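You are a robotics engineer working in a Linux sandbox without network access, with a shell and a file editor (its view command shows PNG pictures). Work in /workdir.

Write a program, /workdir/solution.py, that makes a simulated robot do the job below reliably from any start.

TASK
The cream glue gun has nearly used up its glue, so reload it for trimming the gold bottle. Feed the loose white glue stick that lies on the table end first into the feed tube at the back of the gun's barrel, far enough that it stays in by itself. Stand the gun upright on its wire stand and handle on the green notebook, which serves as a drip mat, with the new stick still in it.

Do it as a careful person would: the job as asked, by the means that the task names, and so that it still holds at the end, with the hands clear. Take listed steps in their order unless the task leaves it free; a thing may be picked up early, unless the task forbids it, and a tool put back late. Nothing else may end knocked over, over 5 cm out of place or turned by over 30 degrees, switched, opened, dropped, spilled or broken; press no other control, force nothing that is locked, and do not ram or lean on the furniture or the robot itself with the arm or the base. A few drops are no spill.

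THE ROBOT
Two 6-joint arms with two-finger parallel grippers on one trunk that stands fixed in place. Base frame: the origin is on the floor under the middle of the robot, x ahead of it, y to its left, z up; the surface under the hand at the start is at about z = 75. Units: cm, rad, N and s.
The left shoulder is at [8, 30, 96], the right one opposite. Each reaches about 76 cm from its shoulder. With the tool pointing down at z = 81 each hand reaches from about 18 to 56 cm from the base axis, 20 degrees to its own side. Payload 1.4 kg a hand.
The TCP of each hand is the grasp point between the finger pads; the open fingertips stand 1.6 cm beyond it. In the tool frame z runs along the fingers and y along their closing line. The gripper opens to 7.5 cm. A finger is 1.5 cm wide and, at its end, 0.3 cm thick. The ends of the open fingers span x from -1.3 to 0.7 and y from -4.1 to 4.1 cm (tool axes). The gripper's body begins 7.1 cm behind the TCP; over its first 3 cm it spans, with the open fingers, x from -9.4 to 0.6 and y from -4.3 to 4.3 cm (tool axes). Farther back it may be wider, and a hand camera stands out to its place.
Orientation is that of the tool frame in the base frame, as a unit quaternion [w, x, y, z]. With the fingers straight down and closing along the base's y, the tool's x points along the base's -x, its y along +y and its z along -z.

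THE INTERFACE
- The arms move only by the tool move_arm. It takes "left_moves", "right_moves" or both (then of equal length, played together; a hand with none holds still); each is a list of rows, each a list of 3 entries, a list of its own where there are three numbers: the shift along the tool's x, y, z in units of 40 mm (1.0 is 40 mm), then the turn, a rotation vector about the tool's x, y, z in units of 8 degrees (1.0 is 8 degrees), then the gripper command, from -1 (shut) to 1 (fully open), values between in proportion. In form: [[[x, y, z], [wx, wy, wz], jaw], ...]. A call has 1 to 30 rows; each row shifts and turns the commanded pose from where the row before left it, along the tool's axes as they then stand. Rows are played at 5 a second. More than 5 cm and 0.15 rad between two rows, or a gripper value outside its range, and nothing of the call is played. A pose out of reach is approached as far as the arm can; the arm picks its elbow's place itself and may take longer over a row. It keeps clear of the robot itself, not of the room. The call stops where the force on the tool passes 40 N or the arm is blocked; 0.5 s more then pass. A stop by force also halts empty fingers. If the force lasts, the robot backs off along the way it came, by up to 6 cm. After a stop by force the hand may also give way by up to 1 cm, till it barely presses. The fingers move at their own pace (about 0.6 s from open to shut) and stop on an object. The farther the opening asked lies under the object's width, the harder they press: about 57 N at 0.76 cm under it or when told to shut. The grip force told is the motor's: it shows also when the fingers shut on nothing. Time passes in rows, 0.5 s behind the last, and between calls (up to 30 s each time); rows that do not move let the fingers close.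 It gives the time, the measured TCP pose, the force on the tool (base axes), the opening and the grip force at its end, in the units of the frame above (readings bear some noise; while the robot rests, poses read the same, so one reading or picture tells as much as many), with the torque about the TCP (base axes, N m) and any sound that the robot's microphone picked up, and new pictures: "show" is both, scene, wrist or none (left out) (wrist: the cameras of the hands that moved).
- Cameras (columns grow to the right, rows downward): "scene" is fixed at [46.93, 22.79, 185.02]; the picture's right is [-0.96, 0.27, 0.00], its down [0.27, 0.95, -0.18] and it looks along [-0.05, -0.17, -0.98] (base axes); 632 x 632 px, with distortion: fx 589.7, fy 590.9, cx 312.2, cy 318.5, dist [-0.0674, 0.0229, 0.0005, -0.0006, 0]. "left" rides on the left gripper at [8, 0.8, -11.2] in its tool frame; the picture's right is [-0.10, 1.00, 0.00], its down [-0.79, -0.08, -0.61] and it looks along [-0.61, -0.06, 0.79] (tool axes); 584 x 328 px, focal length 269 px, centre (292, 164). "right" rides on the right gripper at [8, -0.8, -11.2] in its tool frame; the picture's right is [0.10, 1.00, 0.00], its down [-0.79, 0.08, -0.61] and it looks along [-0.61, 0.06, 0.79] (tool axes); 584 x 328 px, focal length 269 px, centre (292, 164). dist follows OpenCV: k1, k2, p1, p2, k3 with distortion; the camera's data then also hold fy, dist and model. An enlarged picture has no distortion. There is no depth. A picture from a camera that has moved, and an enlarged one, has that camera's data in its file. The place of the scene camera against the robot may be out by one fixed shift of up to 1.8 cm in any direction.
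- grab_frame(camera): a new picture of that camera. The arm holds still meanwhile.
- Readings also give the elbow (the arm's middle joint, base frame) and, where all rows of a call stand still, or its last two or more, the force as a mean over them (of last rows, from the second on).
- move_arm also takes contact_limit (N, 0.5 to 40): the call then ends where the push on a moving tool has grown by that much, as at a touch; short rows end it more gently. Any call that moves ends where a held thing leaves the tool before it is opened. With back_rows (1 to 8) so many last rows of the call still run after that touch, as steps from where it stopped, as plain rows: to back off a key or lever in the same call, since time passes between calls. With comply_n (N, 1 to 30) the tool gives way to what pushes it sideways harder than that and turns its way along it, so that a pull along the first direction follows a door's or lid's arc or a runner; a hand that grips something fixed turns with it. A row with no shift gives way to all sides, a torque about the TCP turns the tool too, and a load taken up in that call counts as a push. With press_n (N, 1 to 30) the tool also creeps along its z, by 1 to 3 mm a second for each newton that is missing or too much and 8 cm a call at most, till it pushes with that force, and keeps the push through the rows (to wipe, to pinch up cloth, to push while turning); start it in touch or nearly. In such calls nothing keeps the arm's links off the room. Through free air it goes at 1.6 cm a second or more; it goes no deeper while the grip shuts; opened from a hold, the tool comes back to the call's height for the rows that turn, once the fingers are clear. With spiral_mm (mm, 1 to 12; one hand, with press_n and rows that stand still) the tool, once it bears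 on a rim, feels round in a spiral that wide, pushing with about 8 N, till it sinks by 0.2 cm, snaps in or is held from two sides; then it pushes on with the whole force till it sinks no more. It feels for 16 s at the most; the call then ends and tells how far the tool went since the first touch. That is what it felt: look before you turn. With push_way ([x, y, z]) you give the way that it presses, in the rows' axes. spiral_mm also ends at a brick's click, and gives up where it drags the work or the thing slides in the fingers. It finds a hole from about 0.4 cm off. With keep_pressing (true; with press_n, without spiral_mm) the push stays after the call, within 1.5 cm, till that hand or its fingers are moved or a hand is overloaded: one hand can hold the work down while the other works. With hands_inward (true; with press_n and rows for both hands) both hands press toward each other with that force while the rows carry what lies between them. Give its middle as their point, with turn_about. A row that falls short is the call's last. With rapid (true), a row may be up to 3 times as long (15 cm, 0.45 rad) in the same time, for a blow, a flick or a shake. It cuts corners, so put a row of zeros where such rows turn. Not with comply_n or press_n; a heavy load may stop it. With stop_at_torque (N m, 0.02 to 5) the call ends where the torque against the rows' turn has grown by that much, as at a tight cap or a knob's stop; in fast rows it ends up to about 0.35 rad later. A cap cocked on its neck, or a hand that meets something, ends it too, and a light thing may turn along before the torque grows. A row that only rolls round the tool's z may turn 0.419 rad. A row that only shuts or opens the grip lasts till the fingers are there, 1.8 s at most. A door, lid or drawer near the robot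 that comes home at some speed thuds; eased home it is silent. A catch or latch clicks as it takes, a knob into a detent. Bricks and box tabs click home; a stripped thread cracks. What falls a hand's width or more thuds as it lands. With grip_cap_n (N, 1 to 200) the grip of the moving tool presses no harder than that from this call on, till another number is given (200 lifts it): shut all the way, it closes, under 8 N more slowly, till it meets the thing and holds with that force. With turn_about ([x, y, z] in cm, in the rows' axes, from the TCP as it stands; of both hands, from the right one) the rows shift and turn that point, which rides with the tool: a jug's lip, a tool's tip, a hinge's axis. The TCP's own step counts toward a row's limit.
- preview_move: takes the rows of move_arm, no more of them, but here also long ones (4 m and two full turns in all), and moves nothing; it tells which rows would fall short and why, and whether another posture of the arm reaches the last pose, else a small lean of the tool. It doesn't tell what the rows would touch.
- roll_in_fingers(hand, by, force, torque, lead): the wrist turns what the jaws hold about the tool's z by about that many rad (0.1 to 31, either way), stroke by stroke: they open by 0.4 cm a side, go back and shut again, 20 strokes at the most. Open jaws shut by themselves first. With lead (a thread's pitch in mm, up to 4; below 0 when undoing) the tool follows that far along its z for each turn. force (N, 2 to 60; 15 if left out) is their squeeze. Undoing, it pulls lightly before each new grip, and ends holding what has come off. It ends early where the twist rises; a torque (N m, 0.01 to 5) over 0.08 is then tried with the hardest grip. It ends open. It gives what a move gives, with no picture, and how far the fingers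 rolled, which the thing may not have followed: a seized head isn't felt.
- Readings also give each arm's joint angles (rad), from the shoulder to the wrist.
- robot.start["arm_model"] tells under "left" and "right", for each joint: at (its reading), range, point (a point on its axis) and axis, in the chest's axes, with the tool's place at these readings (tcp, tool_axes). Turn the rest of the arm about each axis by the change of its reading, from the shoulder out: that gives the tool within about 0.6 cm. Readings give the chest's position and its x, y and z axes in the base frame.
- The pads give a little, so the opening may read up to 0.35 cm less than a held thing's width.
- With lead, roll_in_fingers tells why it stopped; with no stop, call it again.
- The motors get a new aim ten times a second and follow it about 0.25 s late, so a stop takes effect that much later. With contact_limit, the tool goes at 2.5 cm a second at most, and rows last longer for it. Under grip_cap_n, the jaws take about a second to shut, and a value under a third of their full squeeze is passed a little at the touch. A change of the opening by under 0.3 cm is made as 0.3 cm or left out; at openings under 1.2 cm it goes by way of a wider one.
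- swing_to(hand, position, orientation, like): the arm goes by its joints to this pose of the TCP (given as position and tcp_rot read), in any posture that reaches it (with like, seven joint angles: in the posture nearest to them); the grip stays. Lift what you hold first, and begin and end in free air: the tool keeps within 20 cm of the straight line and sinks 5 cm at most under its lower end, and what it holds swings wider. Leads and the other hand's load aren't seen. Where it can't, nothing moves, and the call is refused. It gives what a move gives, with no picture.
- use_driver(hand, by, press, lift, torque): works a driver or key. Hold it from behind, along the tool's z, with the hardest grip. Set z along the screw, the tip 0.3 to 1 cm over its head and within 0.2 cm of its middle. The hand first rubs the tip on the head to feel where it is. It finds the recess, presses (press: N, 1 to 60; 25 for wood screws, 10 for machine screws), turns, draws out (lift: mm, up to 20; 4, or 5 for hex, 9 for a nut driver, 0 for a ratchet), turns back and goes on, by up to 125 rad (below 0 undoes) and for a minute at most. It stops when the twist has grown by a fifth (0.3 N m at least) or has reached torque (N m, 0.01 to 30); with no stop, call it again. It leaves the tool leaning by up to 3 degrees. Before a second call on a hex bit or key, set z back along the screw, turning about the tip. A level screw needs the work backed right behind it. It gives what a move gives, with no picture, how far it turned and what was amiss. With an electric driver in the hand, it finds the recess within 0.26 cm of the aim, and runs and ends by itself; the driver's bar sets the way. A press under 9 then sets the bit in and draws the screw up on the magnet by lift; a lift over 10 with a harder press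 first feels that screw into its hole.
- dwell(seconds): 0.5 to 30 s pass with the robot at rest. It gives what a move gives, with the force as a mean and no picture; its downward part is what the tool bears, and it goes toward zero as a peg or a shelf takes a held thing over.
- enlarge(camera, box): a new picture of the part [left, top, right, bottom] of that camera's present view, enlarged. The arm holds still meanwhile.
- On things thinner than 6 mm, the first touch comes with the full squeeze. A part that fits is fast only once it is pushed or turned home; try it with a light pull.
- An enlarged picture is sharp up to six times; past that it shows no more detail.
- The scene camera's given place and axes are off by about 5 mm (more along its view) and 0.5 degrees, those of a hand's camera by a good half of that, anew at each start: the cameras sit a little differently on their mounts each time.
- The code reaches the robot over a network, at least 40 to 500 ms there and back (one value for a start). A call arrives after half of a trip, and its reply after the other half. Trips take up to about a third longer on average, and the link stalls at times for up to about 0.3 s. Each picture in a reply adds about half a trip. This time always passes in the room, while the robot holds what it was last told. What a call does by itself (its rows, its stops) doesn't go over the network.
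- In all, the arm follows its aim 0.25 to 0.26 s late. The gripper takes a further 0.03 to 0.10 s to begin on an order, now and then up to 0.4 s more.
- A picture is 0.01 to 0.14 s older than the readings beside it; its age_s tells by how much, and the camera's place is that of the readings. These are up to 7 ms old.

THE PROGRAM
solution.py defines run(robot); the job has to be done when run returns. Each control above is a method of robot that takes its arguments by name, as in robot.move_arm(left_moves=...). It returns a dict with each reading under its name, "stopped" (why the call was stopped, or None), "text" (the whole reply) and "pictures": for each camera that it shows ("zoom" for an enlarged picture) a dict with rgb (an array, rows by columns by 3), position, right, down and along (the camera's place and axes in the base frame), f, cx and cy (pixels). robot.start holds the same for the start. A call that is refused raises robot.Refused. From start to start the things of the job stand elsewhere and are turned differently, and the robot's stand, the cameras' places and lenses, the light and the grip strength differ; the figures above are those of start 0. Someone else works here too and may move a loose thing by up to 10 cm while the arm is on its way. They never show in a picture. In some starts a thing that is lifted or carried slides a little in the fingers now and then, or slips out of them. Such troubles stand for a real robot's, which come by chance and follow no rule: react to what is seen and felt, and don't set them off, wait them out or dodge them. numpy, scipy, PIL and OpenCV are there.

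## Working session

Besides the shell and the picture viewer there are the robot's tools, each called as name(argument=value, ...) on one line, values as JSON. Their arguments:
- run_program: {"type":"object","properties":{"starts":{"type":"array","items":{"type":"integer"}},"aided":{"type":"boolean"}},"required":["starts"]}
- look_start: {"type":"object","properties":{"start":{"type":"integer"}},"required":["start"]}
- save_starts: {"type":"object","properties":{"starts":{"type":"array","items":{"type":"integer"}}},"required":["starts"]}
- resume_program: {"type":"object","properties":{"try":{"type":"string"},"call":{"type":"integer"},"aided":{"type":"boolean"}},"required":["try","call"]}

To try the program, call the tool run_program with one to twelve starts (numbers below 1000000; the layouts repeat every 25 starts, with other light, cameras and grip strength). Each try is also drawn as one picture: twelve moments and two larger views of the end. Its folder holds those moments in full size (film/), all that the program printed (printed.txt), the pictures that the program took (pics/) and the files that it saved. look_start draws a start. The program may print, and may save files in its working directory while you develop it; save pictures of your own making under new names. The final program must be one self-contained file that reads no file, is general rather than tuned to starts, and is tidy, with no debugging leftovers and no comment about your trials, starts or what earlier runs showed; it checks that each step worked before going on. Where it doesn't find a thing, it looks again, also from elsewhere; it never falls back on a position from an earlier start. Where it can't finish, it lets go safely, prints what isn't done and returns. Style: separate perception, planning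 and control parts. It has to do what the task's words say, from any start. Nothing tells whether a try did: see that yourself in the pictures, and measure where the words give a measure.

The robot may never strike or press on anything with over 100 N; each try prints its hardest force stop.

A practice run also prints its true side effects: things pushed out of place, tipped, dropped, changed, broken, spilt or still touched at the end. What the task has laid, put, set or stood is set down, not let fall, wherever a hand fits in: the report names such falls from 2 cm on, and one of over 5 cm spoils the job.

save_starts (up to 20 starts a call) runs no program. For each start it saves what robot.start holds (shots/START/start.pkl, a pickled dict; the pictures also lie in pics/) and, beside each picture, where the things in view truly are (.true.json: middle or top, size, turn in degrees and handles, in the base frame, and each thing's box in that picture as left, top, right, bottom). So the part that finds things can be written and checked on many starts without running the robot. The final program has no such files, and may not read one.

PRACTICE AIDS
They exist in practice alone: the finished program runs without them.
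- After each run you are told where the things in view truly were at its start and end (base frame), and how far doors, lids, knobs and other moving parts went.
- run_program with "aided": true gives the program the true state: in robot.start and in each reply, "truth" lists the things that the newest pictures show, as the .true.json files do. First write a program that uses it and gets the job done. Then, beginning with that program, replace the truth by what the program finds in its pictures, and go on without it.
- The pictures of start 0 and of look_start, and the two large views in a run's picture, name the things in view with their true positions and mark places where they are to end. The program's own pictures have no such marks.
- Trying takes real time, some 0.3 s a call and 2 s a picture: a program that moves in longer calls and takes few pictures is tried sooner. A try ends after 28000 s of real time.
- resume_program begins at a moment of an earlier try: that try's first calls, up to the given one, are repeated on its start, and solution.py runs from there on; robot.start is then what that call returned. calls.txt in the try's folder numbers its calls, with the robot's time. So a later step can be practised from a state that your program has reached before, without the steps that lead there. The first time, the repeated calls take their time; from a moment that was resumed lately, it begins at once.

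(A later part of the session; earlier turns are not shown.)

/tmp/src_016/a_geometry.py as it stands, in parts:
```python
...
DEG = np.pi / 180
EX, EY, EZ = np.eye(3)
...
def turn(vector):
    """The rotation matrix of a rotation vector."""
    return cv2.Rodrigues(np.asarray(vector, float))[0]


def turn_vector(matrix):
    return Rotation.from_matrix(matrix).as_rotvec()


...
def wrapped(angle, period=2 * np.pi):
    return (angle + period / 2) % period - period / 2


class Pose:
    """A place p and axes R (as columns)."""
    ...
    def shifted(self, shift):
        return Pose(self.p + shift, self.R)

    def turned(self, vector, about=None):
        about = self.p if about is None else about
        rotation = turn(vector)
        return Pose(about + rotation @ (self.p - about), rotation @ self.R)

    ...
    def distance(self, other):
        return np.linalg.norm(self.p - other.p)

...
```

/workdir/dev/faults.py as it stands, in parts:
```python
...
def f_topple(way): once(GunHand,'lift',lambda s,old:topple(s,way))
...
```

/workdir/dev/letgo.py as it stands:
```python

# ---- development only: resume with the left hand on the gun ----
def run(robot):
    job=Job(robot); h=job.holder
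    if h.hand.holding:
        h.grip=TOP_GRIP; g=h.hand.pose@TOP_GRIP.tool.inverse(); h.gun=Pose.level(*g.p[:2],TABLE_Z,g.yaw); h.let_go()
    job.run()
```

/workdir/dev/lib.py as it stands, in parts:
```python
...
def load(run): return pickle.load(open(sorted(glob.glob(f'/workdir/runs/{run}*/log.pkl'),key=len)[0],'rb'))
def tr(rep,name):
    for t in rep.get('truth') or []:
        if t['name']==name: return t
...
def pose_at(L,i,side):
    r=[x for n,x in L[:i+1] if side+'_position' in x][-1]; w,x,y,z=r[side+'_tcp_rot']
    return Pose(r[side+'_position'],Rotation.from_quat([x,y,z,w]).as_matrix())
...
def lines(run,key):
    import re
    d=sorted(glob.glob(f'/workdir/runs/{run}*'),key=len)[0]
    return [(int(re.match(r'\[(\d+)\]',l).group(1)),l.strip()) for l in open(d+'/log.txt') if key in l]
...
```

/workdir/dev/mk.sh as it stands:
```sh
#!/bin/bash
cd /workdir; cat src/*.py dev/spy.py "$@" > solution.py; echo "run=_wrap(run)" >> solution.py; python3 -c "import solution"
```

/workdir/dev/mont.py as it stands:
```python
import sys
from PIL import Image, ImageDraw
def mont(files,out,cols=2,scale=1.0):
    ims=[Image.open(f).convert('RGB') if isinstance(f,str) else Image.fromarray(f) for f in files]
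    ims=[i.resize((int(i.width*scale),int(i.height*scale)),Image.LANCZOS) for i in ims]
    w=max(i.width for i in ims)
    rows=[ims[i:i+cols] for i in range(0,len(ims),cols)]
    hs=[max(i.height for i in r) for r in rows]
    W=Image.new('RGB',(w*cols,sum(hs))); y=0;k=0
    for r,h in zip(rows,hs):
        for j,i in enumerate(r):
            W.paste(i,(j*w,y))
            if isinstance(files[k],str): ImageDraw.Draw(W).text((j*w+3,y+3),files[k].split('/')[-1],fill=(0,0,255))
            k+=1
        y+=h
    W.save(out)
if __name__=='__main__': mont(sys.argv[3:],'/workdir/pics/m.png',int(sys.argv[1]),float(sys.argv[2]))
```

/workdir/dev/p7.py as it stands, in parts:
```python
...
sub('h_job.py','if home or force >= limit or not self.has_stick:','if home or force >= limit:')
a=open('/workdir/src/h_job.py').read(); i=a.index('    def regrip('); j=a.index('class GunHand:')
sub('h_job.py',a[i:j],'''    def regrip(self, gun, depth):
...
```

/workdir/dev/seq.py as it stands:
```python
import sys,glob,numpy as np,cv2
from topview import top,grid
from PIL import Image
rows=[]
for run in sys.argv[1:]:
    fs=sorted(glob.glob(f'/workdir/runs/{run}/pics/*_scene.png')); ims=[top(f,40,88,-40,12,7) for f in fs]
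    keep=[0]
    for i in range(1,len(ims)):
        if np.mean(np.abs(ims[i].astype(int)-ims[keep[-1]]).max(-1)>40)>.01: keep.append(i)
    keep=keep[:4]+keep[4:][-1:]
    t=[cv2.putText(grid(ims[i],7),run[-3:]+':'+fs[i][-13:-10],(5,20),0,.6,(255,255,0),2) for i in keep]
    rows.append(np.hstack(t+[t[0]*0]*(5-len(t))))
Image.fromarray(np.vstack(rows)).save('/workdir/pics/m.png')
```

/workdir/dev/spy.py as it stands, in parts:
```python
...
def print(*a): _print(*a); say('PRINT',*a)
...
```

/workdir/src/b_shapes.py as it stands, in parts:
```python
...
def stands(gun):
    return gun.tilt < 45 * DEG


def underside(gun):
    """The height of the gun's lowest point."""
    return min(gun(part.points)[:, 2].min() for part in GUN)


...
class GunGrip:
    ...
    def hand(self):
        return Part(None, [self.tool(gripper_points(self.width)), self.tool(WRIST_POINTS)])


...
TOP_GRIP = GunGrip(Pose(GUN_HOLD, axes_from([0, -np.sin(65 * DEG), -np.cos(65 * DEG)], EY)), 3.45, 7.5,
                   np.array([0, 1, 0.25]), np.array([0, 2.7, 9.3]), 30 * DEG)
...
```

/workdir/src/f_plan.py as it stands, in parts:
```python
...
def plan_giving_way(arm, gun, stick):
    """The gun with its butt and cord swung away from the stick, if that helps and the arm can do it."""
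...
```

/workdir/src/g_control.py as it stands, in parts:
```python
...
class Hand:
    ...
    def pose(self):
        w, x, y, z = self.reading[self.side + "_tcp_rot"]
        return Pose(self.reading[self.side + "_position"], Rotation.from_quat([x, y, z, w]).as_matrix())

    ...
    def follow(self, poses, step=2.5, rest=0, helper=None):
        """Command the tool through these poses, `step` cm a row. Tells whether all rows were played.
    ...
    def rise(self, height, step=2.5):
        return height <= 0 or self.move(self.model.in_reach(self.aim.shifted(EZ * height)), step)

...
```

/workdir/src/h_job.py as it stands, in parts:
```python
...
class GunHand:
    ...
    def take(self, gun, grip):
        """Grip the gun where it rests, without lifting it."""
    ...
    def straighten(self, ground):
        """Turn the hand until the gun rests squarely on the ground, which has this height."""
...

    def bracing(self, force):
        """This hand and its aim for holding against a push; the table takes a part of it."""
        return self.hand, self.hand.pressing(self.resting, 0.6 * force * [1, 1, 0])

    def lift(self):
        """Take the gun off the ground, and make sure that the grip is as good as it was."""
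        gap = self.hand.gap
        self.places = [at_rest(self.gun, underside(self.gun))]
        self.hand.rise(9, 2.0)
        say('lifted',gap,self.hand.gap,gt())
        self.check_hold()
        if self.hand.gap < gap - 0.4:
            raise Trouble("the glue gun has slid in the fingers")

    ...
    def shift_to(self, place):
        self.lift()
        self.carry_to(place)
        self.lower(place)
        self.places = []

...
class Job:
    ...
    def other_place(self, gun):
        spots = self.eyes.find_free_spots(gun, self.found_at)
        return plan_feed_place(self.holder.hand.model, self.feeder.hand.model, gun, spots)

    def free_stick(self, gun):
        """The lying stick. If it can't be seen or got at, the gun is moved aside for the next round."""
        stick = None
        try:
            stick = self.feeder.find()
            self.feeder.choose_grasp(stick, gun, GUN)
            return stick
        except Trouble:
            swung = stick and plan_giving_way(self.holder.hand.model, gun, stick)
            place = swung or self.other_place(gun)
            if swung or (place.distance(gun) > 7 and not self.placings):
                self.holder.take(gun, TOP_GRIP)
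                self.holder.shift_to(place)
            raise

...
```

```bash
cd /workdir/dev; export OMP_NUM_THREADS=1; python3 ev.py 041 042 043 | grep -v Trouble; grep -n "lifted\|PRINT\|STOP\|TEXT\|gripped" ../runs/041_start273/log.txt | cut -c1-170; python3 - <<'E'
from lib import *
L=load('041_start273'); last=None
for i,(n,r) in enumerate(L):
    t=tr(r,'heat switch')
    if t:
        if last is None: print(t)
        if last is not None and abs(t['now']-last[1])>.05: print('changed between',last[0],i,t['now']); k=(last[0],i)
        last=(i,t['now'])
for i in range(k[0]-4,min(k[1]+2,k[0]+16)):
    n,r=L[i]; g=tr(r,'glue gun'); print(i,n,r.get('time_s'),r.get('left_position'),r.get('left_finger_gap'),r.get('right_finger_gap'),g and (g['centre'],g['yaw'],g['tilt']),(tr(r,'heat switch') or {}).get('now'))
import os
print('other runs:')
for f in sorted(glob.glob('/workdir/runs/*/log.pkl')):
    try: M=pickle.load(open(f,'rb'))
    except: continue
    v=[(i,tr(r,'heat switch')['now']) for i,(n,r) in enumerate(M) if tr(r,'heat switch')]
    sl=open(f[:-7]+'printed.txt').read().count('gun has slipped') if os.path.exists(f[:-7]+'printed.txt') else 0
    tilt=max([tr(r,'glue gun')['tilt'] for n,r in M if tr(r,'glue gun')] or [0])
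    if v and (max(abs(x) for _,x in v)>.05 or tilt>60): print(f.split('/')[-2],'slips',sl,'tilt',tilt,'switch',max(x for _,x in v),v[-1][1])
E
```

```text
041_start273 264c 384s depth 3.70 tilt 0 z 82.7 feet 2.2 noz 0.7 yaw 85 stand -0.0 moved: gold.strip 3.0/-1, red.ribbon 6.1/3
042_start255 160c 265s depth 3.75 tilt 0 z 82.7 feet 1.9 noz 0.9 yaw 129 stand 0.1 moved: gold.strip 2.0/-1, red.ribbon 3.7/-1
043_start22 155c 209s depth 3.74 tilt 0 z 82.7 feet 2.1 noz 0.8 yaw 96 stand 0.6 moved: gold.strip 2.2/0, red.ribbon 3.7/-0
8:[33] gripped 3.45
10:[35] lifted 3.45 3.45 ([56.5, -1.8, 87.6], 0.0, 4)
22:[51] PRINT Trouble: the gun's cord lies against the glue stick.
40:[96] gripped 3.52
74:[143] STOPPED stopped in row 5 (left hand): the held thing left the tool; the commanded pose is now the measured one
75:[143] lifted 3.52 0.0 ([55.5, -2.6, 81.4], 9.0, 0)
76:[143] PRINT Trouble: the glue gun has slipped out of the fingers.
83:[164] gripped 3.52
86:[167] lifted 3.52 3.52 ([54.4, -1.8, 86.6], 10.0, 6)
88:[168] STOPPED stopped in row 5 (left hand): the held thing left the tool; the commanded pose is now the measured one
89:[168] TEXT heard: thud
90:[168] PRINT Trouble: the glue gun has slipped out of the fingers.
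96:[190] gripped 4.9
98:[192] TEXT heard: click
99:[192] lifted 4.9 4.9 ([42.1, 1.1, 81.6], 33.0, 91)
100:[193] TEXT left hand out of reach, approached as far as the arm can: row 8 (row 8: joint 4 at its end (1 is at the shoulder); short by 2.1 cm and 0.0 rad)
116:[230] gripped 3.46
119:[233] lifted 3.46 3.46 ([46.7, -8.6, 86.7], 80.0, 5)
138:[263] PRINT Done: the stick is 3.8 cm deep in the gun, which stands on the notebook.
{'name': 'heat switch', 'centre': [55.5, -4.5, 82.1], 'handles': [[55.3, -4.5, 82.1]], 'moves': 'slides', 'axis': [0.0, -1.0, 0.0], 'now': 0.0, 'shut_open': [0.0, 0.6]}
changed between 165 237 0.6
161 move_arm: 255.2 [55.24, -0.68, 83.97] 7.47 3.0 ([55.5, -2.6, 81.4], -81.0, 0) None
162 enlarge:scene None None None None ([55.5, -2.6, 81.4], -81.0, 0) 0.0
163 move_arm: 262.4 [55.31, -0.71, 84.06] 4.38 3.0 ([55.5, -2.6, 81.4], -81.0, 0) 0.0
164 move_arm: 263.8 [55.27, -0.76, 84.08] 3.52 3.0 ([55.6, -2.6, 81.4], -81.0, 1) 0.0
165 enlarge:scene None None None None ([55.6, -2.6, 81.4], -81.0, 1) 0.0
166 enlarge:scene None None None None ([55.6, -2.6, 81.4], -81.0, 1) None
167 move_arm: 265.9 [54.38, -0.06, 89.57] 3.52 3.0 ([54.4, -1.8, 86.6], -80.0, 6) None
168 move_arm: 267.8 [55.05, -0.4, 99.21] 0.0 3.0 ([43.3, -1.0, 77.0], -57.0, 93) None
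169 move_arm: 268.6 [55.05, -0.39, 99.22] 0.0 3.0 ([43.3, -1.0, 77.0], -57.0, 93) None
170 move_arm: 269.8 [54.96, -0.38, 102.27] 0.0 3.0 ([43.3, -1.0, 77.0], -57.0, 93) None
171 move_arm: 271.6 [54.94, -0.38, 102.26] 7.5 3.0 ([43.3, -1.0, 77.0], -57.0, 93) None
172 move_arm: 276.4 [31.99, 43.72, 104.47] 7.5 3.0 ([43.3, -1.0, 77.0], -57.0, 93) None
173 grab_frame:scene None None None None ([43.3, -1.0, 77.0], -57.0, 93) None
174 enlarge:scene None None None None ([43.3, -1.0, 77.0], -57.0, 93) None
175 grab_frame:scene None None None None ([43.3, -1.0, 77.0], -57.0, 93) None
176 move_arm: 284.6 [36.24, 1.45, 94.02] 6.8 3.0 ([43.3, -1.0, 77.0], -57.0, 93) None
177 move_arm: 285.6 [36.33, 1.23, 89.36] 6.8 3.0 ([43.3, -1.0, 77.0], -57.0, 93) None
178 move_arm: 286.4 [36.28, 1.59, 88.61] 6.8 3.0 ([43.3, -1.0, 77.0], -57.0, 93) None
179 enlarge:left None None None None ([43.3, -1.0, 77.0], -57.0, 93) None
180 move_arm: 287.8 [37.29, 1.99, 84.37] 6.8 3.0 ([43.3, -1.0, 77.0], -57.0, 93) None
other runs:
006_start6 slips 0 tilt 84 switch 0.0 0.0
016_start29 slips 0 tilt 93 switch 0.0 -0.0
018_start50 slips 1 tilt 92 switch 0.0 0.0
018_start53 slips 3 tilt 103 switch 0.0 0.0
018_start56 slips 1 tilt 91 switch 0.0 0.0
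021_start50 slips 1 tilt 93 switch 0.0 0.0
021_start53 slips 3 tilt 97 switch 0.0 0.0
025_start51 slips 2 tilt 96 switch 0.0 0.0
028_start80 slips 1 tilt 98 switch 0.0 0.0
041_start273 slips 2 tilt 93 switch 0.6 0.6
```

View /workdir/runs/041_start273/film.png

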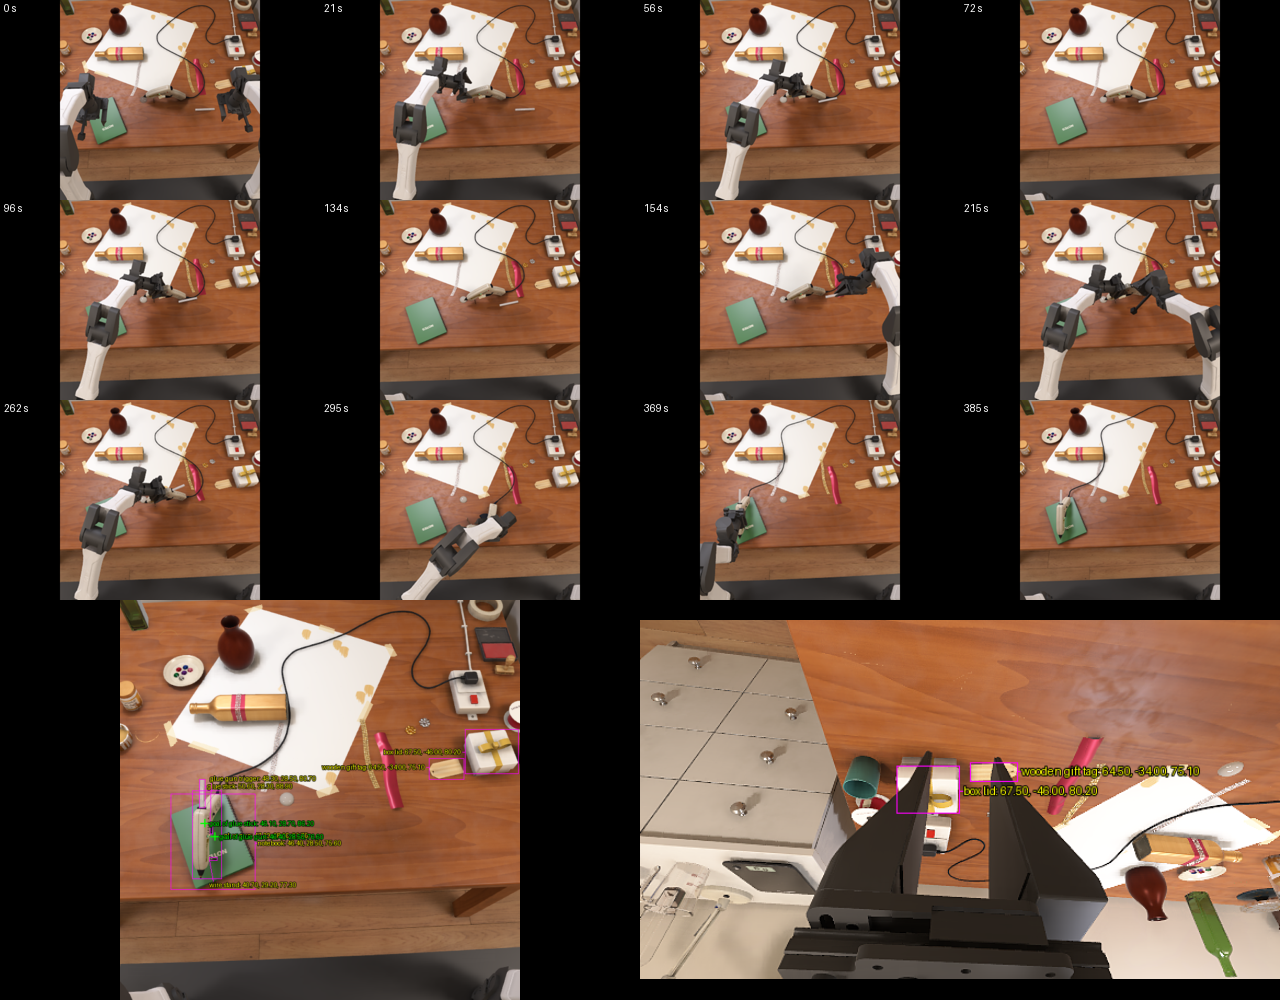

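```bash
cd /workdir/dev; export OMP_NUM_THREADS=1; python3 - <<'E'
from lib import *
L=load('041_start273')
for i in range(184,193):
    n,r=L[i]
    if '_aim_left' in r:
        p=pose_at(L,i,'left'); a=Pose(*r['_aim_left']); g=tr(r,'glue gun'); print(i,p.p,a.p-p.p,turn_vector(a.R@p.R.T)/DEG,r['left_finger_gap'],g['centre'],g['yaw'],g['tilt'],r['left_wrist_force'])
print([k for k in L[192][1] if k not in('pictures','truth')])
for run in ('016_start29','018_start50','018_start53','018_start56','021_start50','021_start53','025_start51','028_start80','041_start273'):
    L=load(run)
    for i,l in lines(run,'lifted'):
        g0,g1=tr(L[i-1][1],'glue gun'),tr(L[i][1],'glue gun')
        if not g0 or not g1 or g0['tilt']<60: continue
        side='left' if '_aim_left' in L[i][1] else 'right'
        j=max(k for k in range(i) if '_aim_'+side in L[k][1])
        R=turn(EZ*(g0['yaw']+90)*DEG); p0,p1=pose_at(L,i-1,side),pose_at(L,i,side)
        print(run,i,side,'gun',R.T@(np.array(g1['centre'])-g0['centre']),g1['yaw']-g0['yaw'],'hand',R.T@(p1.p-p0.p),'lead before',R.T@(L[j][1]['_aim_'+side][0]-p0.p),'after',R.T@(L[i][1]['_aim_'+side][0]-p1.p))
E
grep -l "heard: click" ../runs/*/log.txt; grep -h "heard" ../runs/*/log.txt | sed 's/.*heard/heard/' | sort | uniq -c
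```

```text
184 [39.43  3.61 77.73] [-0.2   0.91 -1.06] [1.17 1.03 0.22] 6.79 [43.3, -1.0, 77.0] -57.0 93 [1.8, -6.5, 3.8]
185 [39.42  3.65 77.69] [-0.39  1.39 -1.46] [2.03 1.82 0.55] 6.79 [43.3, -1.0, 77.0] -57.0 93 [-2.0, -1.3, 5.8]
186 [39.46  3.68 77.68] [-0.54  1.75 -1.86] [2.64 2.4  0.88] 6.79 [43.3, -1.0, 77.0] -57.0 93 [-0.8, -4.0, 7.0]
187 [39.43  3.72 77.66] [-0.68  2.07 -2.24] [3.14 2.87 1.22] 6.79 [43.3, -1.0, 77.0] -57.0 93 [-4.4, -1.1, 8.3]
189 [39.3   3.95 77.46] [-0.55  1.84 -2.04] [2.99 2.53 1.24] 5.68 [43.3, -1.0, 77.0] -57.0 93 [-1.8, -1.4, 7.9]
190 [39.36  4.13 77.38] [-0.61  1.66 -1.96] [2.36 2.52 1.07] 4.9 [43.3, -0.9, 77.0] -57.0 93 [-4.1, 1.2, 7.4]
192 [38.17  6.09 82.91] [ 0.58 -0.3   1.51] [-1.42 -2.53  0.31] 4.9 [42.1, 1.1, 81.6] -57.0 91 [3.2, -4.5, -6.1]
['stopped', 'text', 'time_s', 'left_position', 'left_tcp_rot', 'left_wrist_force', 'left_wrist_torque', 'left_finger_gap', 'left_grip_force', 'left_joint angles', 'left_elbow', 'right_position', 'right_tcp_rot', 'right_wrist_force', 'right_wrist_torque', 'right_finger_gap', 'right_grip_force', 'right_joint angles', 'right_elbow', "left joints allow a turn about the tool's z of", 'chest position', 'chest axes', 'heard', '_aim_left']
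018_start53 49 right gun [-1.09 -1.23  4.5 ] -1.0 hand [-1.08 -1.16  5.11] lead before [-0.03 -0.33 -1.21] after [1.05 0.82 2.68]
018_start53 105 left gun [0.03 0.56 6.5 ] 1.0 hand [0.06 0.55 6.88] lead before [-0.07  0.12 -0.41] after [-0.13 -0.43  1.71]
018_start53 278 left gun [0.04 0.58 6.3 ] 0.0 hand [0.05 0.58 6.74] lead before [ 0.01 -0.07 -0.56] after [-0.04 -0.66  1.7 ]
018_start53 319 left gun [-0.96  1.03 -0.3 ] 1.0 hand [-0.44  1.1   7.64] lead before [-0.08  0.03 -0.88] after [0. 0. 0.]
018_start53 346 left gun [0.4  0.45 6.2 ] 0.0 hand [0.34 0.47 6.57] lead before [ 0.    0.18 -0.64] after [-0.34 -0.29  1.79]
021_start50 113 left gun [-1.2   2.25  5.7 ] 0.0 hand [-0.99  2.19  6.41] lead before [-0.94  1.95 -1.71] after [ 0.06 -0.24  0.88]
021_start53 52 right gun [-1.29 -1.38  0.  ] -4.0 hand [ 0.14 -0.17  7.16] lead before [ 0.01  0.08 -0.54] after [0. 0. 0.]
021_start53 75 right gun [-0.88 -0.9   5.2 ] -2.0 hand [-0.89 -0.82  6.18] lead before [ 0.07  0.   -0.63] after [0.96 0.82 2.19]
021_start53 112 left gun [-0.04  1.27  6.3 ] -1.0 hand [0.05 1.28 6.64] lead before [-0.09  0.51 -0.96] after [-0.26 -0.28  1.4 ]
025_start51 143 left gun [-0.59  0.4   6.5 ] 0.0 hand [-0.74  0.51  6.67] lead before [-0.32 -0.12 -0.56] after [-0.02 -0.38  1.77]
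025_start51 178 left gun [-1.56  2.23  0.  ] -10.0 hand [-0.81  2.51  8.28] lead before [-0.17  0.13 -0.14] after [0. 0. 0.]
025_start51 199 left gun [-0.86  1.36  6.9 ] 0.0 hand [-0.77  1.44  7.11] lead before [-0.25  0.08 -0.42] after [-0.2  -0.05  1.47]
025_start51 239 left gun [ 1.03 -0.09  0.  ] -6.0 hand [0.14 0.04 8.59] lead before [-0.06 -0.19 -0.23] after [0. 0. 0.]
025_start51 261 left gun [-0.74  1.55  6.7 ] 0.0 hand [-0.75  1.57  6.89] lead before [-0.25  0.17 -0.56] after [-0.24 -0.1   1.55]
028_start80 104 right gun [-1.6  -1.02  4.5 ] 1.0 hand [-1.29 -0.98  6.08] lead before [-0.53 -0.22 -0.74] after [0.76 0.76 2.18]
028_start80 139 left gun [-0.08  0.35  6.7 ] -1.0 hand [0.02 0.36 7.04] lead before [-0.12 -0.01 -0.17] after [-0.14 -0.37  1.79]
041_start273 192 left gun [0.08 2.33 4.6 ] 0.0 hand [0.07 2.29 5.53] lead before [ 0.39  1.73 -1.96] after [ 0.32 -0.57  1.51]
../runs/018_start52/log.txt
../runs/018_start53/log.txt
../runs/041_start273/log.txt
      3 heard: click
      6 heard: thud
      2 heard: thud, thud
```

```bash
cd /workdir; export OMP_NUM_THREADS=1; python3 - <<'E'
def sub(p,a,b):
    s=open(p).read(); assert s.count(a)==1,(p,a,s.count(a)); open(p,'w').write(s.replace(a,b))
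p='src/h_job.py'
sub(p,'''        self.hand.rise(9, 2.0)
''','''        if not stands(self.gun):    # butt first: the other way, the table would throw the slide switch on its side
            self.hand.follow([self.hand.pose, self.hand.pose.shifted(EZ - 1.2 * self.gun.R[:, 1])], 1.0)
        self.hand.rise(9, 2.0)
''')
sub(p,'''    def bracing(self, force):''','''    def swivel(self, swing):
        """Turn the gun where it stands, round the fingers."""
        self.hand.follow([self.hand.aim.turned(EZ * swing)], 0.8)
        self.straighten(underside(self.gun))

    def bracing(self, force):''')
s=open(p).read(); a=s.index('            swung = stick and'); b=s.index('            raise\n',a)
print(s[a:b])
s=s[:a]+'''            self.move_aside(gun, stick)
            raise

    def move_aside(self, gun, stick):
        """Swivel the gun away from the stick if that will do, or else stand it elsewhere."""
        holder = self.holder
        place = stick and plan_giving_way(holder.hand.model, gun, stick)
        if place:
            holder.take(gun, TOP_GRIP)
            holder.swivel(wrapped(place.yaw - holder.gun.yaw))
            return
        place = self.other_place(gun)
        if place.distance(gun) > 7 and not self.placings:
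            holder.take(gun, TOP_GRIP)
            holder.shift_to(place)
'''+s[b+len('            raise\n'):]
open(p,'w').write(s)
E
sh dev/mk.sh dev/letgo.py; sed -n 205,216p runs/041_start273/calls.txt | paste - - - -; grep -B2 -A1 "heard: click" runs/018_start5[23]/log.txt | cut -c1-170
```

```text
            swung = stick and plan_giving_way(self.holder.hand.model, gun, stick)
            place = swung or self.other_place(gun)
            if swung or (place.distance(gun) > 7 and not self.placings):
                self.holder.take(gun, TOP_GRIP)
                self.holder.shift_to(place)

205 264.1 s enlarge	206 265.9 s move_arm	207 267.8 s move_arm	208 268.6 s move_arm
209 269.8 s move_arm	210 271.6 s move_arm	211 276.4 s move_arm	212 276.5 s grab_frame
213 279.5 s enlarge	214 279.9 s grab_frame	215 284.6 s move_arm	216 285.6 s move_arm
runs/018_start52/log.txt-[136] lower [ 2.46 -0.13  0.18] [ 0.93  3.21 -0.19] ([49.1, 27.2, 82.7], 86.0, 0)
runs/018_start52/log.txt-[137] lower [ 2.84 -0.16  0.09] [-0.57  2.32 -0.08] ([49.5, 27.1, 82.6], 86.0, 1)
runs/018_start52/log.txt:[138] TEXT heard: click
runs/018_start52/log.txt-[138] lower [ 2.83 -0.19 -0.77] [0.66 2.46 4.08] ([49.7, 27.1, 82.0], 86.0, 5)
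--
runs/018_start53/log.txt-[343] held_gun 0.54 [42.12 -3.65 77.15] 40.92 96.65 [-56.87   2.22] ([41.3, -3.8, 77.2], 41.0, 97)
runs/018_start53/log.txt-[345] held_gun 0.55 [42.04 -3.68 77.03] 41.98 93.39 [-57.17  -1.75] ([41.2, -3.9, 77.1], 42.0, 94)
runs/018_start53/log.txt:[346] TEXT heard: click
runs/018_start53/log.txt-[346] lifted 4.87 4.87 ([41.2, -3.3, 83.3], 42.0, 93)
```

resume_program(try="034_start255", call=36, aided=true)

```text
start 255: the program ran to its end; ended at 258 s after 148 calls; force stops 0; side effects: none; picture: runs/044_start255/film.png
truly, at the start (base frame, cm): glue stick middle [45.0, -27.0, 75.5], turned 0.0 degrees; glue gun feed tube top [52.0, -6.2, 84.9], turned 0.0 degrees; glue gun middle [52.0, -7.3, 81.4], turned -90.0 degrees; notebook middle [42.1, 24.2, 75.6], turned 100.0 degrees; heat switch middle [50.3, -9.5, 82.0], slid to 0.0 (shut 0.0, open 0.6); wooden gift tag middle [59.5, -39.0, 75.1], turned -78.0 degrees; glue gun trigger middle [52.0, -8.4, 79.4], slid to -0.0 (shut 0.0, open 1.4); red satin ribbon middle [65.0, -26.6, 75.2], its own corners [[53.4, -25.2, 75.0], [53.7, -28.9, 75.0], [76.4, -27.5, 75.7], [76.4, -24.2, 75.1]], 100% lying open; gold rhinestone strip middle [66.4, -20.9, 75.1], its own corners [[55.1, -21.8, 75.1], [55.3, -23.2, 75.1], [77.9, -20.7, 75.1], [77.7, -19.2, 75.1]], 100% lying open; box lid middle [62.5, -51.0, 80.2], turned -84.0 degrees; gift box middle [62.5, -51.0, 77.6], turned -84.0 degrees; wire stand middle [52.0, -0.8, 76.0], turned to -0.0 degrees (shut 0.0, open 62.0); gold rosette middle [72.5, -31.0, 75.4], turned -80.0 degrees; silver rhinestone strip middle [65.2, 8.0, 75.1], its own corners [[54.6, 11.7, 75.1], [54.2, 10.2, 75.1], [76.1, 5.1,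 75.1], [76.5, 6.6, 75.1]], 100% lying open; silver rosette middle [75.0, -35.5, 75.4], turned -60.0 degrees; paint dish middle [72.0, 52.0, 76.7], turned -90.0 degrees
truly, at the end (base frame, cm): glue stick middle [45.5, 27.0, 88.8], turned 43.0 degrees; glue gun feed tube top [42.0, 24.3, 86.2], turned 129.0 degrees; glue gun middle [42.8, 24.9, 82.7], turned 39.0 degrees; notebook middle [42.1, 24.2, 75.6], turned 100.0 degrees; wire stand middle [37.9, 20.9, 77.3], turned to -0.0 degrees (shut 0.0, open 62.0); box lid middle [62.5, -51.0, 80.2], turned -84.0 degrees; wooden gift tag middle [59.5, -39.0, 75.1], turned -78.0 degrees; gift box middle [62.5, -51.0, 77.6], turned -84.0 degrees; glue stick cup middle [61.5, -63.5, 78.0], turned -90.0 degrees
truly, parts that move: heat switch slides from 0 (shut) to 6 (open) mm: 0 at the start, 0 to 0 on the way, 0 at the end; glue gun trigger slides from 0 (shut) to 14 (open) mm: -0 at the start, -0 to -0 on the way, -0 at the end; wire stand turns from 0 (shut) to 62 (open) degrees: -0 at the start, -0 to 1.1 on the way, -0 at the end; red socket switch turns from -11 (shut) to 11 (open) degrees: 11 at the start, 11 to 11 on the way, 11 at the end
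Trouble: the gun's cord lies against the glue stick.
Done: the stick is 3.9 cm deep in the gun, which stands on the notebook.
```

resume_program(try="029_start22", call=34, aided=true)

```text
start 22: the program ran to its end; ended at 200 s after 145 calls; force stops 0; side effects: none; picture: runs/045_start22/film.png
truly, at the start (base frame, cm): glue stick middle [50.0, -27.0, 75.5], turned 0.0 degrees; glue gun feed tube top [57.0, -6.2, 84.9], turned 0.0 degrees; glue gun middle [57.0, -7.3, 81.4], turned -90.0 degrees; notebook middle [46.6, 24.9, 75.6], turned 123.0 degrees; glue gun trigger middle [57.0, -8.4, 79.4], slid to -0.0 (shut 0.0, open 1.4); wooden gift tag middle [64.5, -39.0, 75.1], turned -78.0 degrees; red satin ribbon middle [70.0, -26.6, 75.2], its own corners [[58.4, -25.2, 75.0], [58.7, -28.9, 75.0], [81.4, -27.5, 75.7], [81.4, -24.2, 75.1]], 100% lying open; gold rhinestone strip middle [71.4, -20.9, 75.1], its own corners [[60.1, -21.8, 75.1], [60.3, -23.2, 75.1], [82.9, -20.7, 75.1], [82.7, -19.2, 75.1]], 100% lying open; box lid middle [67.5, -51.0, 80.2], turned -84.0 degrees; wire stand middle [57.0, -0.8, 76.0], turned to -0.0 degrees (shut 0.0, open 62.0); gift box middle [67.5, -51.0, 77.6], turned -84.0 degrees; silver rhinestone strip middle [70.2, 8.0, 75.1], its own corners [[59.6, 11.7, 75.1], [59.2, 10.2, 75.1], [81.1, 5.1, 75.1], [81.5, 6.6, 75.1]], 100% lying open; glue stick cup middle [66.5, -63.5, 78.0], turned -90.0 degrees
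truly, at the end (base frame, cm): glue stick middle [50.9, 25.3, 88.9], turned 108.0 degrees; glue gun feed tube top [46.5, 24.7, 86.2], turned 96.0 degrees; glue gun middle [47.6, 24.8, 82.7], turned 6.0 degrees; notebook middle [46.6, 24.9, 75.6], turned 123.0 degrees; heat switch middle [50.0, 23.4, 83.3], slid to 0.0 (shut 0.0, open 0.6); glue gun trigger middle [48.8, 25.0, 80.7], slid to -0.0 (shut 0.0, open 1.4); wire stand middle [41.2, 24.2, 77.3], turned to 0.2 degrees (shut 0.0, open 62.0); box lid middle [67.5, -51.0, 80.2], turned -84.0 degrees; wooden gift tag middle [64.5, -39.0, 75.1], turned -78.0 degrees
truly, parts that move: glue gun trigger slides from 0 (shut) to 14 (open) mm: -0 at the start, -0 to -0 on the way, -0 at the end; wire stand turns from 0 (shut) to 62 (open) degrees: -0 at the start, -0 to 0.7 on the way, 0.2 at the end; heat switch slides from 0 (shut) to 6 (open) mm: 0 at the start, 0 to 0 on the way, 0 at the end; red socket switch turns from -11 (shut) to 11 (open) degrees: 11 at the start, 11 to 11 on the way, 11 at the end
Trouble: the gun's cord lies against the glue stick.
Done: the stick is 3.4 cm deep in the gun, which stands on the notebook.
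```

resume_program(try="041_start273", call=212, aided=true)

```text
start 273: the program ran to its end; ended at 629 s after 553 calls; force stops 0; side effects: none; picture: runs/046_start273/film.png
truly, at the start (base frame, cm): glue stick middle [50.0, -22.0, 75.5], turned 0.0 degrees; glue gun feed tube top [57.0, -1.2, 84.9], turned 0.0 degrees; glue gun middle [57.0, -2.3, 81.4], turned -90.0 degrees; notebook middle [46.4, 28.5, 75.6], turned 112.0 degrees; wooden gift tag middle [64.5, -34.0, 75.1], turned -78.0 degrees; heat switch middle [55.3, -4.5, 82.0], slid to 0.0 (shut 0.0, open 0.6); glue gun trigger middle [57.0, -3.4, 79.4], slid to -0.0 (shut 0.0, open 1.4); box lid middle [67.5, -46.0, 80.2], turned -84.0 degrees; wire stand middle [57.0, 4.2, 76.0], turned to -0.0 degrees (shut 0.0, open 62.0); red satin ribbon middle [70.0, -21.6, 75.2], its own corners [[58.4, -20.2, 75.0], [58.7, -23.9, 75.0], [81.4, -22.5, 75.7], [81.4, -19.2, 75.1]], 100% lying open; gold rhinestone strip middle [71.4, -15.9, 75.1], its own corners [[60.1, -16.8, 75.1], [60.3, -18.2, 75.1], [82.9, -15.7, 75.1], [82.7, -14.2, 75.1]], 100% lying open; silver rhinestone strip middle [70.2, 13.0, 75.1], its own corners [[59.6, 16.7, 75.1], [59.2, 15.2, 75.1], [81.1, 10.1, 75.1], [81.5, 11.6, 75.1]], 100% lying open; gold rosette middle [77.5, -26.0, 75.4], turned -80.0 degrees; glue stick cup middle [66.5, -58.5, 78.0], turned -90.0 degrees; silver rosette middle [80.0, -30.5, 75.4], turned -60.0 degrees
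truly, at the end (base frame, cm): glue stick middle [47.4, -6.6, 87.5], turned 117.0 degrees; glue gun feed tube top [43.0, -5.6, 84.9], turned 78.0 degrees; glue gun middle [44.0, -5.8, 81.4], turned -12.0 degrees; notebook middle [46.4, 28.5, 75.6], turned 112.0 degrees; box lid middle [67.5, -46.0, 80.2], turned -84.0 degrees; wooden gift tag middle [64.5, -34.0, 75.1], turned -78.0 degrees
truly, parts that move: heat switch slides from 0 (shut) to 6 (open) mm: 0 at the start, 0 to 0 on the way, 0 at the end; glue gun trigger slides from 0 (shut) to 14 (open) mm: -0 at the start, -0 to -0 on the way, -0 at the end; wire stand turns from 0 (shut) to 62 (open) degrees: -0 at the start, -0 to 0.8 on the way, -0 at the end; red socket switch turns from -11 (shut) to 11 (open) degrees: 11 at the start, 11 to 11 on the way, 11 at the end
Trouble: the glue stick is nowhere to be seen.
Trouble: the glue stick is nowhere to be seen.
Trouble: the glue stick is nowhere to be seen.
Trouble: the glue stick is nowhere to be seen.
Trouble: the glue stick is nowhere to be seen.
Trouble: the glue stick is nowhere to be seen.
Trouble: the glue stick is nowhere to be seen.
Trouble: the glue stick is nowhere to be seen.
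Not done: the stick is not in the gun, and the gun is not on the notebook.
```

```bash
cd /workdir/dev; export OMP_NUM_THREADS=1; python3 ev.py 044 045 | grep -v Trouble; grep -h "cord \|heard" ../runs/04[456]*/log.txt | cut -c1-80; python3 - <<'E'
from lib import *
run='046_start273'; L=load(run)
i=lines(run,'lifted')[0][0]
for k in range(i-3,i+1):
    g=tr(L[k][1],'glue gun'); print(k,L[k][0],g['centre'],g['yaw'],g['tilt'],L[k][1].get('left_position'),L[k][1].get('left_wrist_force'))
E
python3 seq.py 044_start255 045_start22
```

```text
044_start255 149c 256s depth 3.88 tilt 0 z 82.7 feet 2.0 noz 0.9 yaw 129 stand -0.0 moved: gold.strip 1.6/-0
045_start22 146c 198s depth 3.82 tilt 0 z 82.7 feet 2.2 noz 0.7 yaw 96 stand 0.2 moved: silver.strip 0.7/1, gold.strip 2.0/-1, red.ribbon 1.2/86
[17] cord 0.41
[34] PRINT Trouble: the gun's cord lies against the glue stick.
[49] cord 0.0
[53] cord 0.0
[17] cord 0.32
[30] PRINT Trouble: the gun's cord lies against the glue stick.
[45] cord 0.0
[59] cord 0.0
19 move_arm: [47.0, 2.8, 77.0] -75.0 93 [44.68, 8.66, 77.04] [-5.3, 0.6, 10.9]
20 enlarge:scene [47.0, 2.8, 77.0] -75.0 93 None None
21 move_arm: [46.8, 2.9, 77.0] -75.0 92 [44.34, 8.53, 77.39] [-4.1, 4.6, -0.8]
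22 move_arm: [46.2, 2.9, 84.0] -75.0 91 [43.92, 8.6, 84.82] [1.3, -0.4, -7.3]
```

View /workdir/pics/m.png

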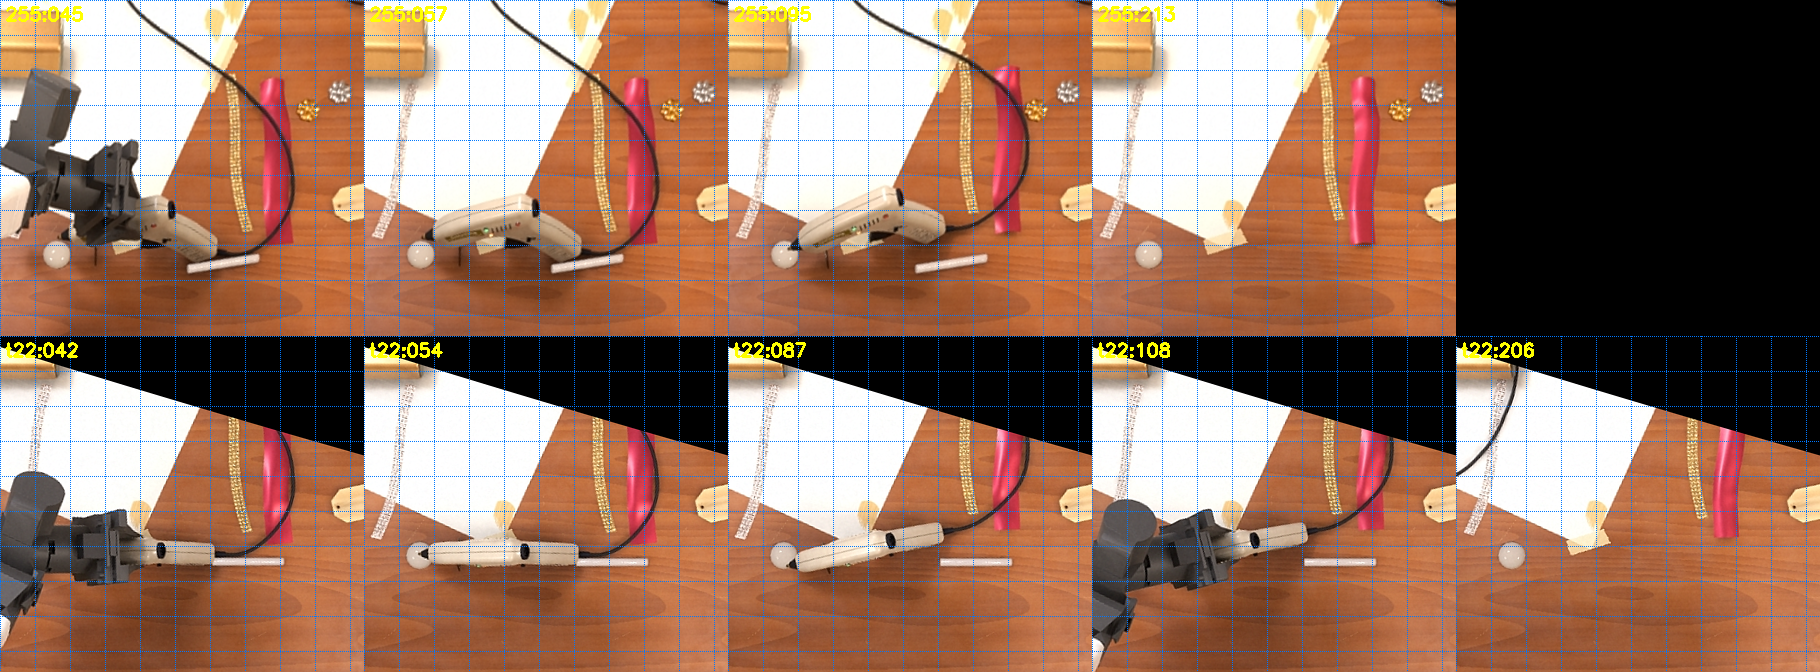

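```bash
cd /workdir; cat > dev/p10.py <<'E'
PLAN=['f_topple(1)','f_topple(-1)','f_topple(-1)','f_topple(-1)']*4
E
sh dev/mk.sh dev/faults.py dev/p10.py; echo ok
```

```text
ok
```

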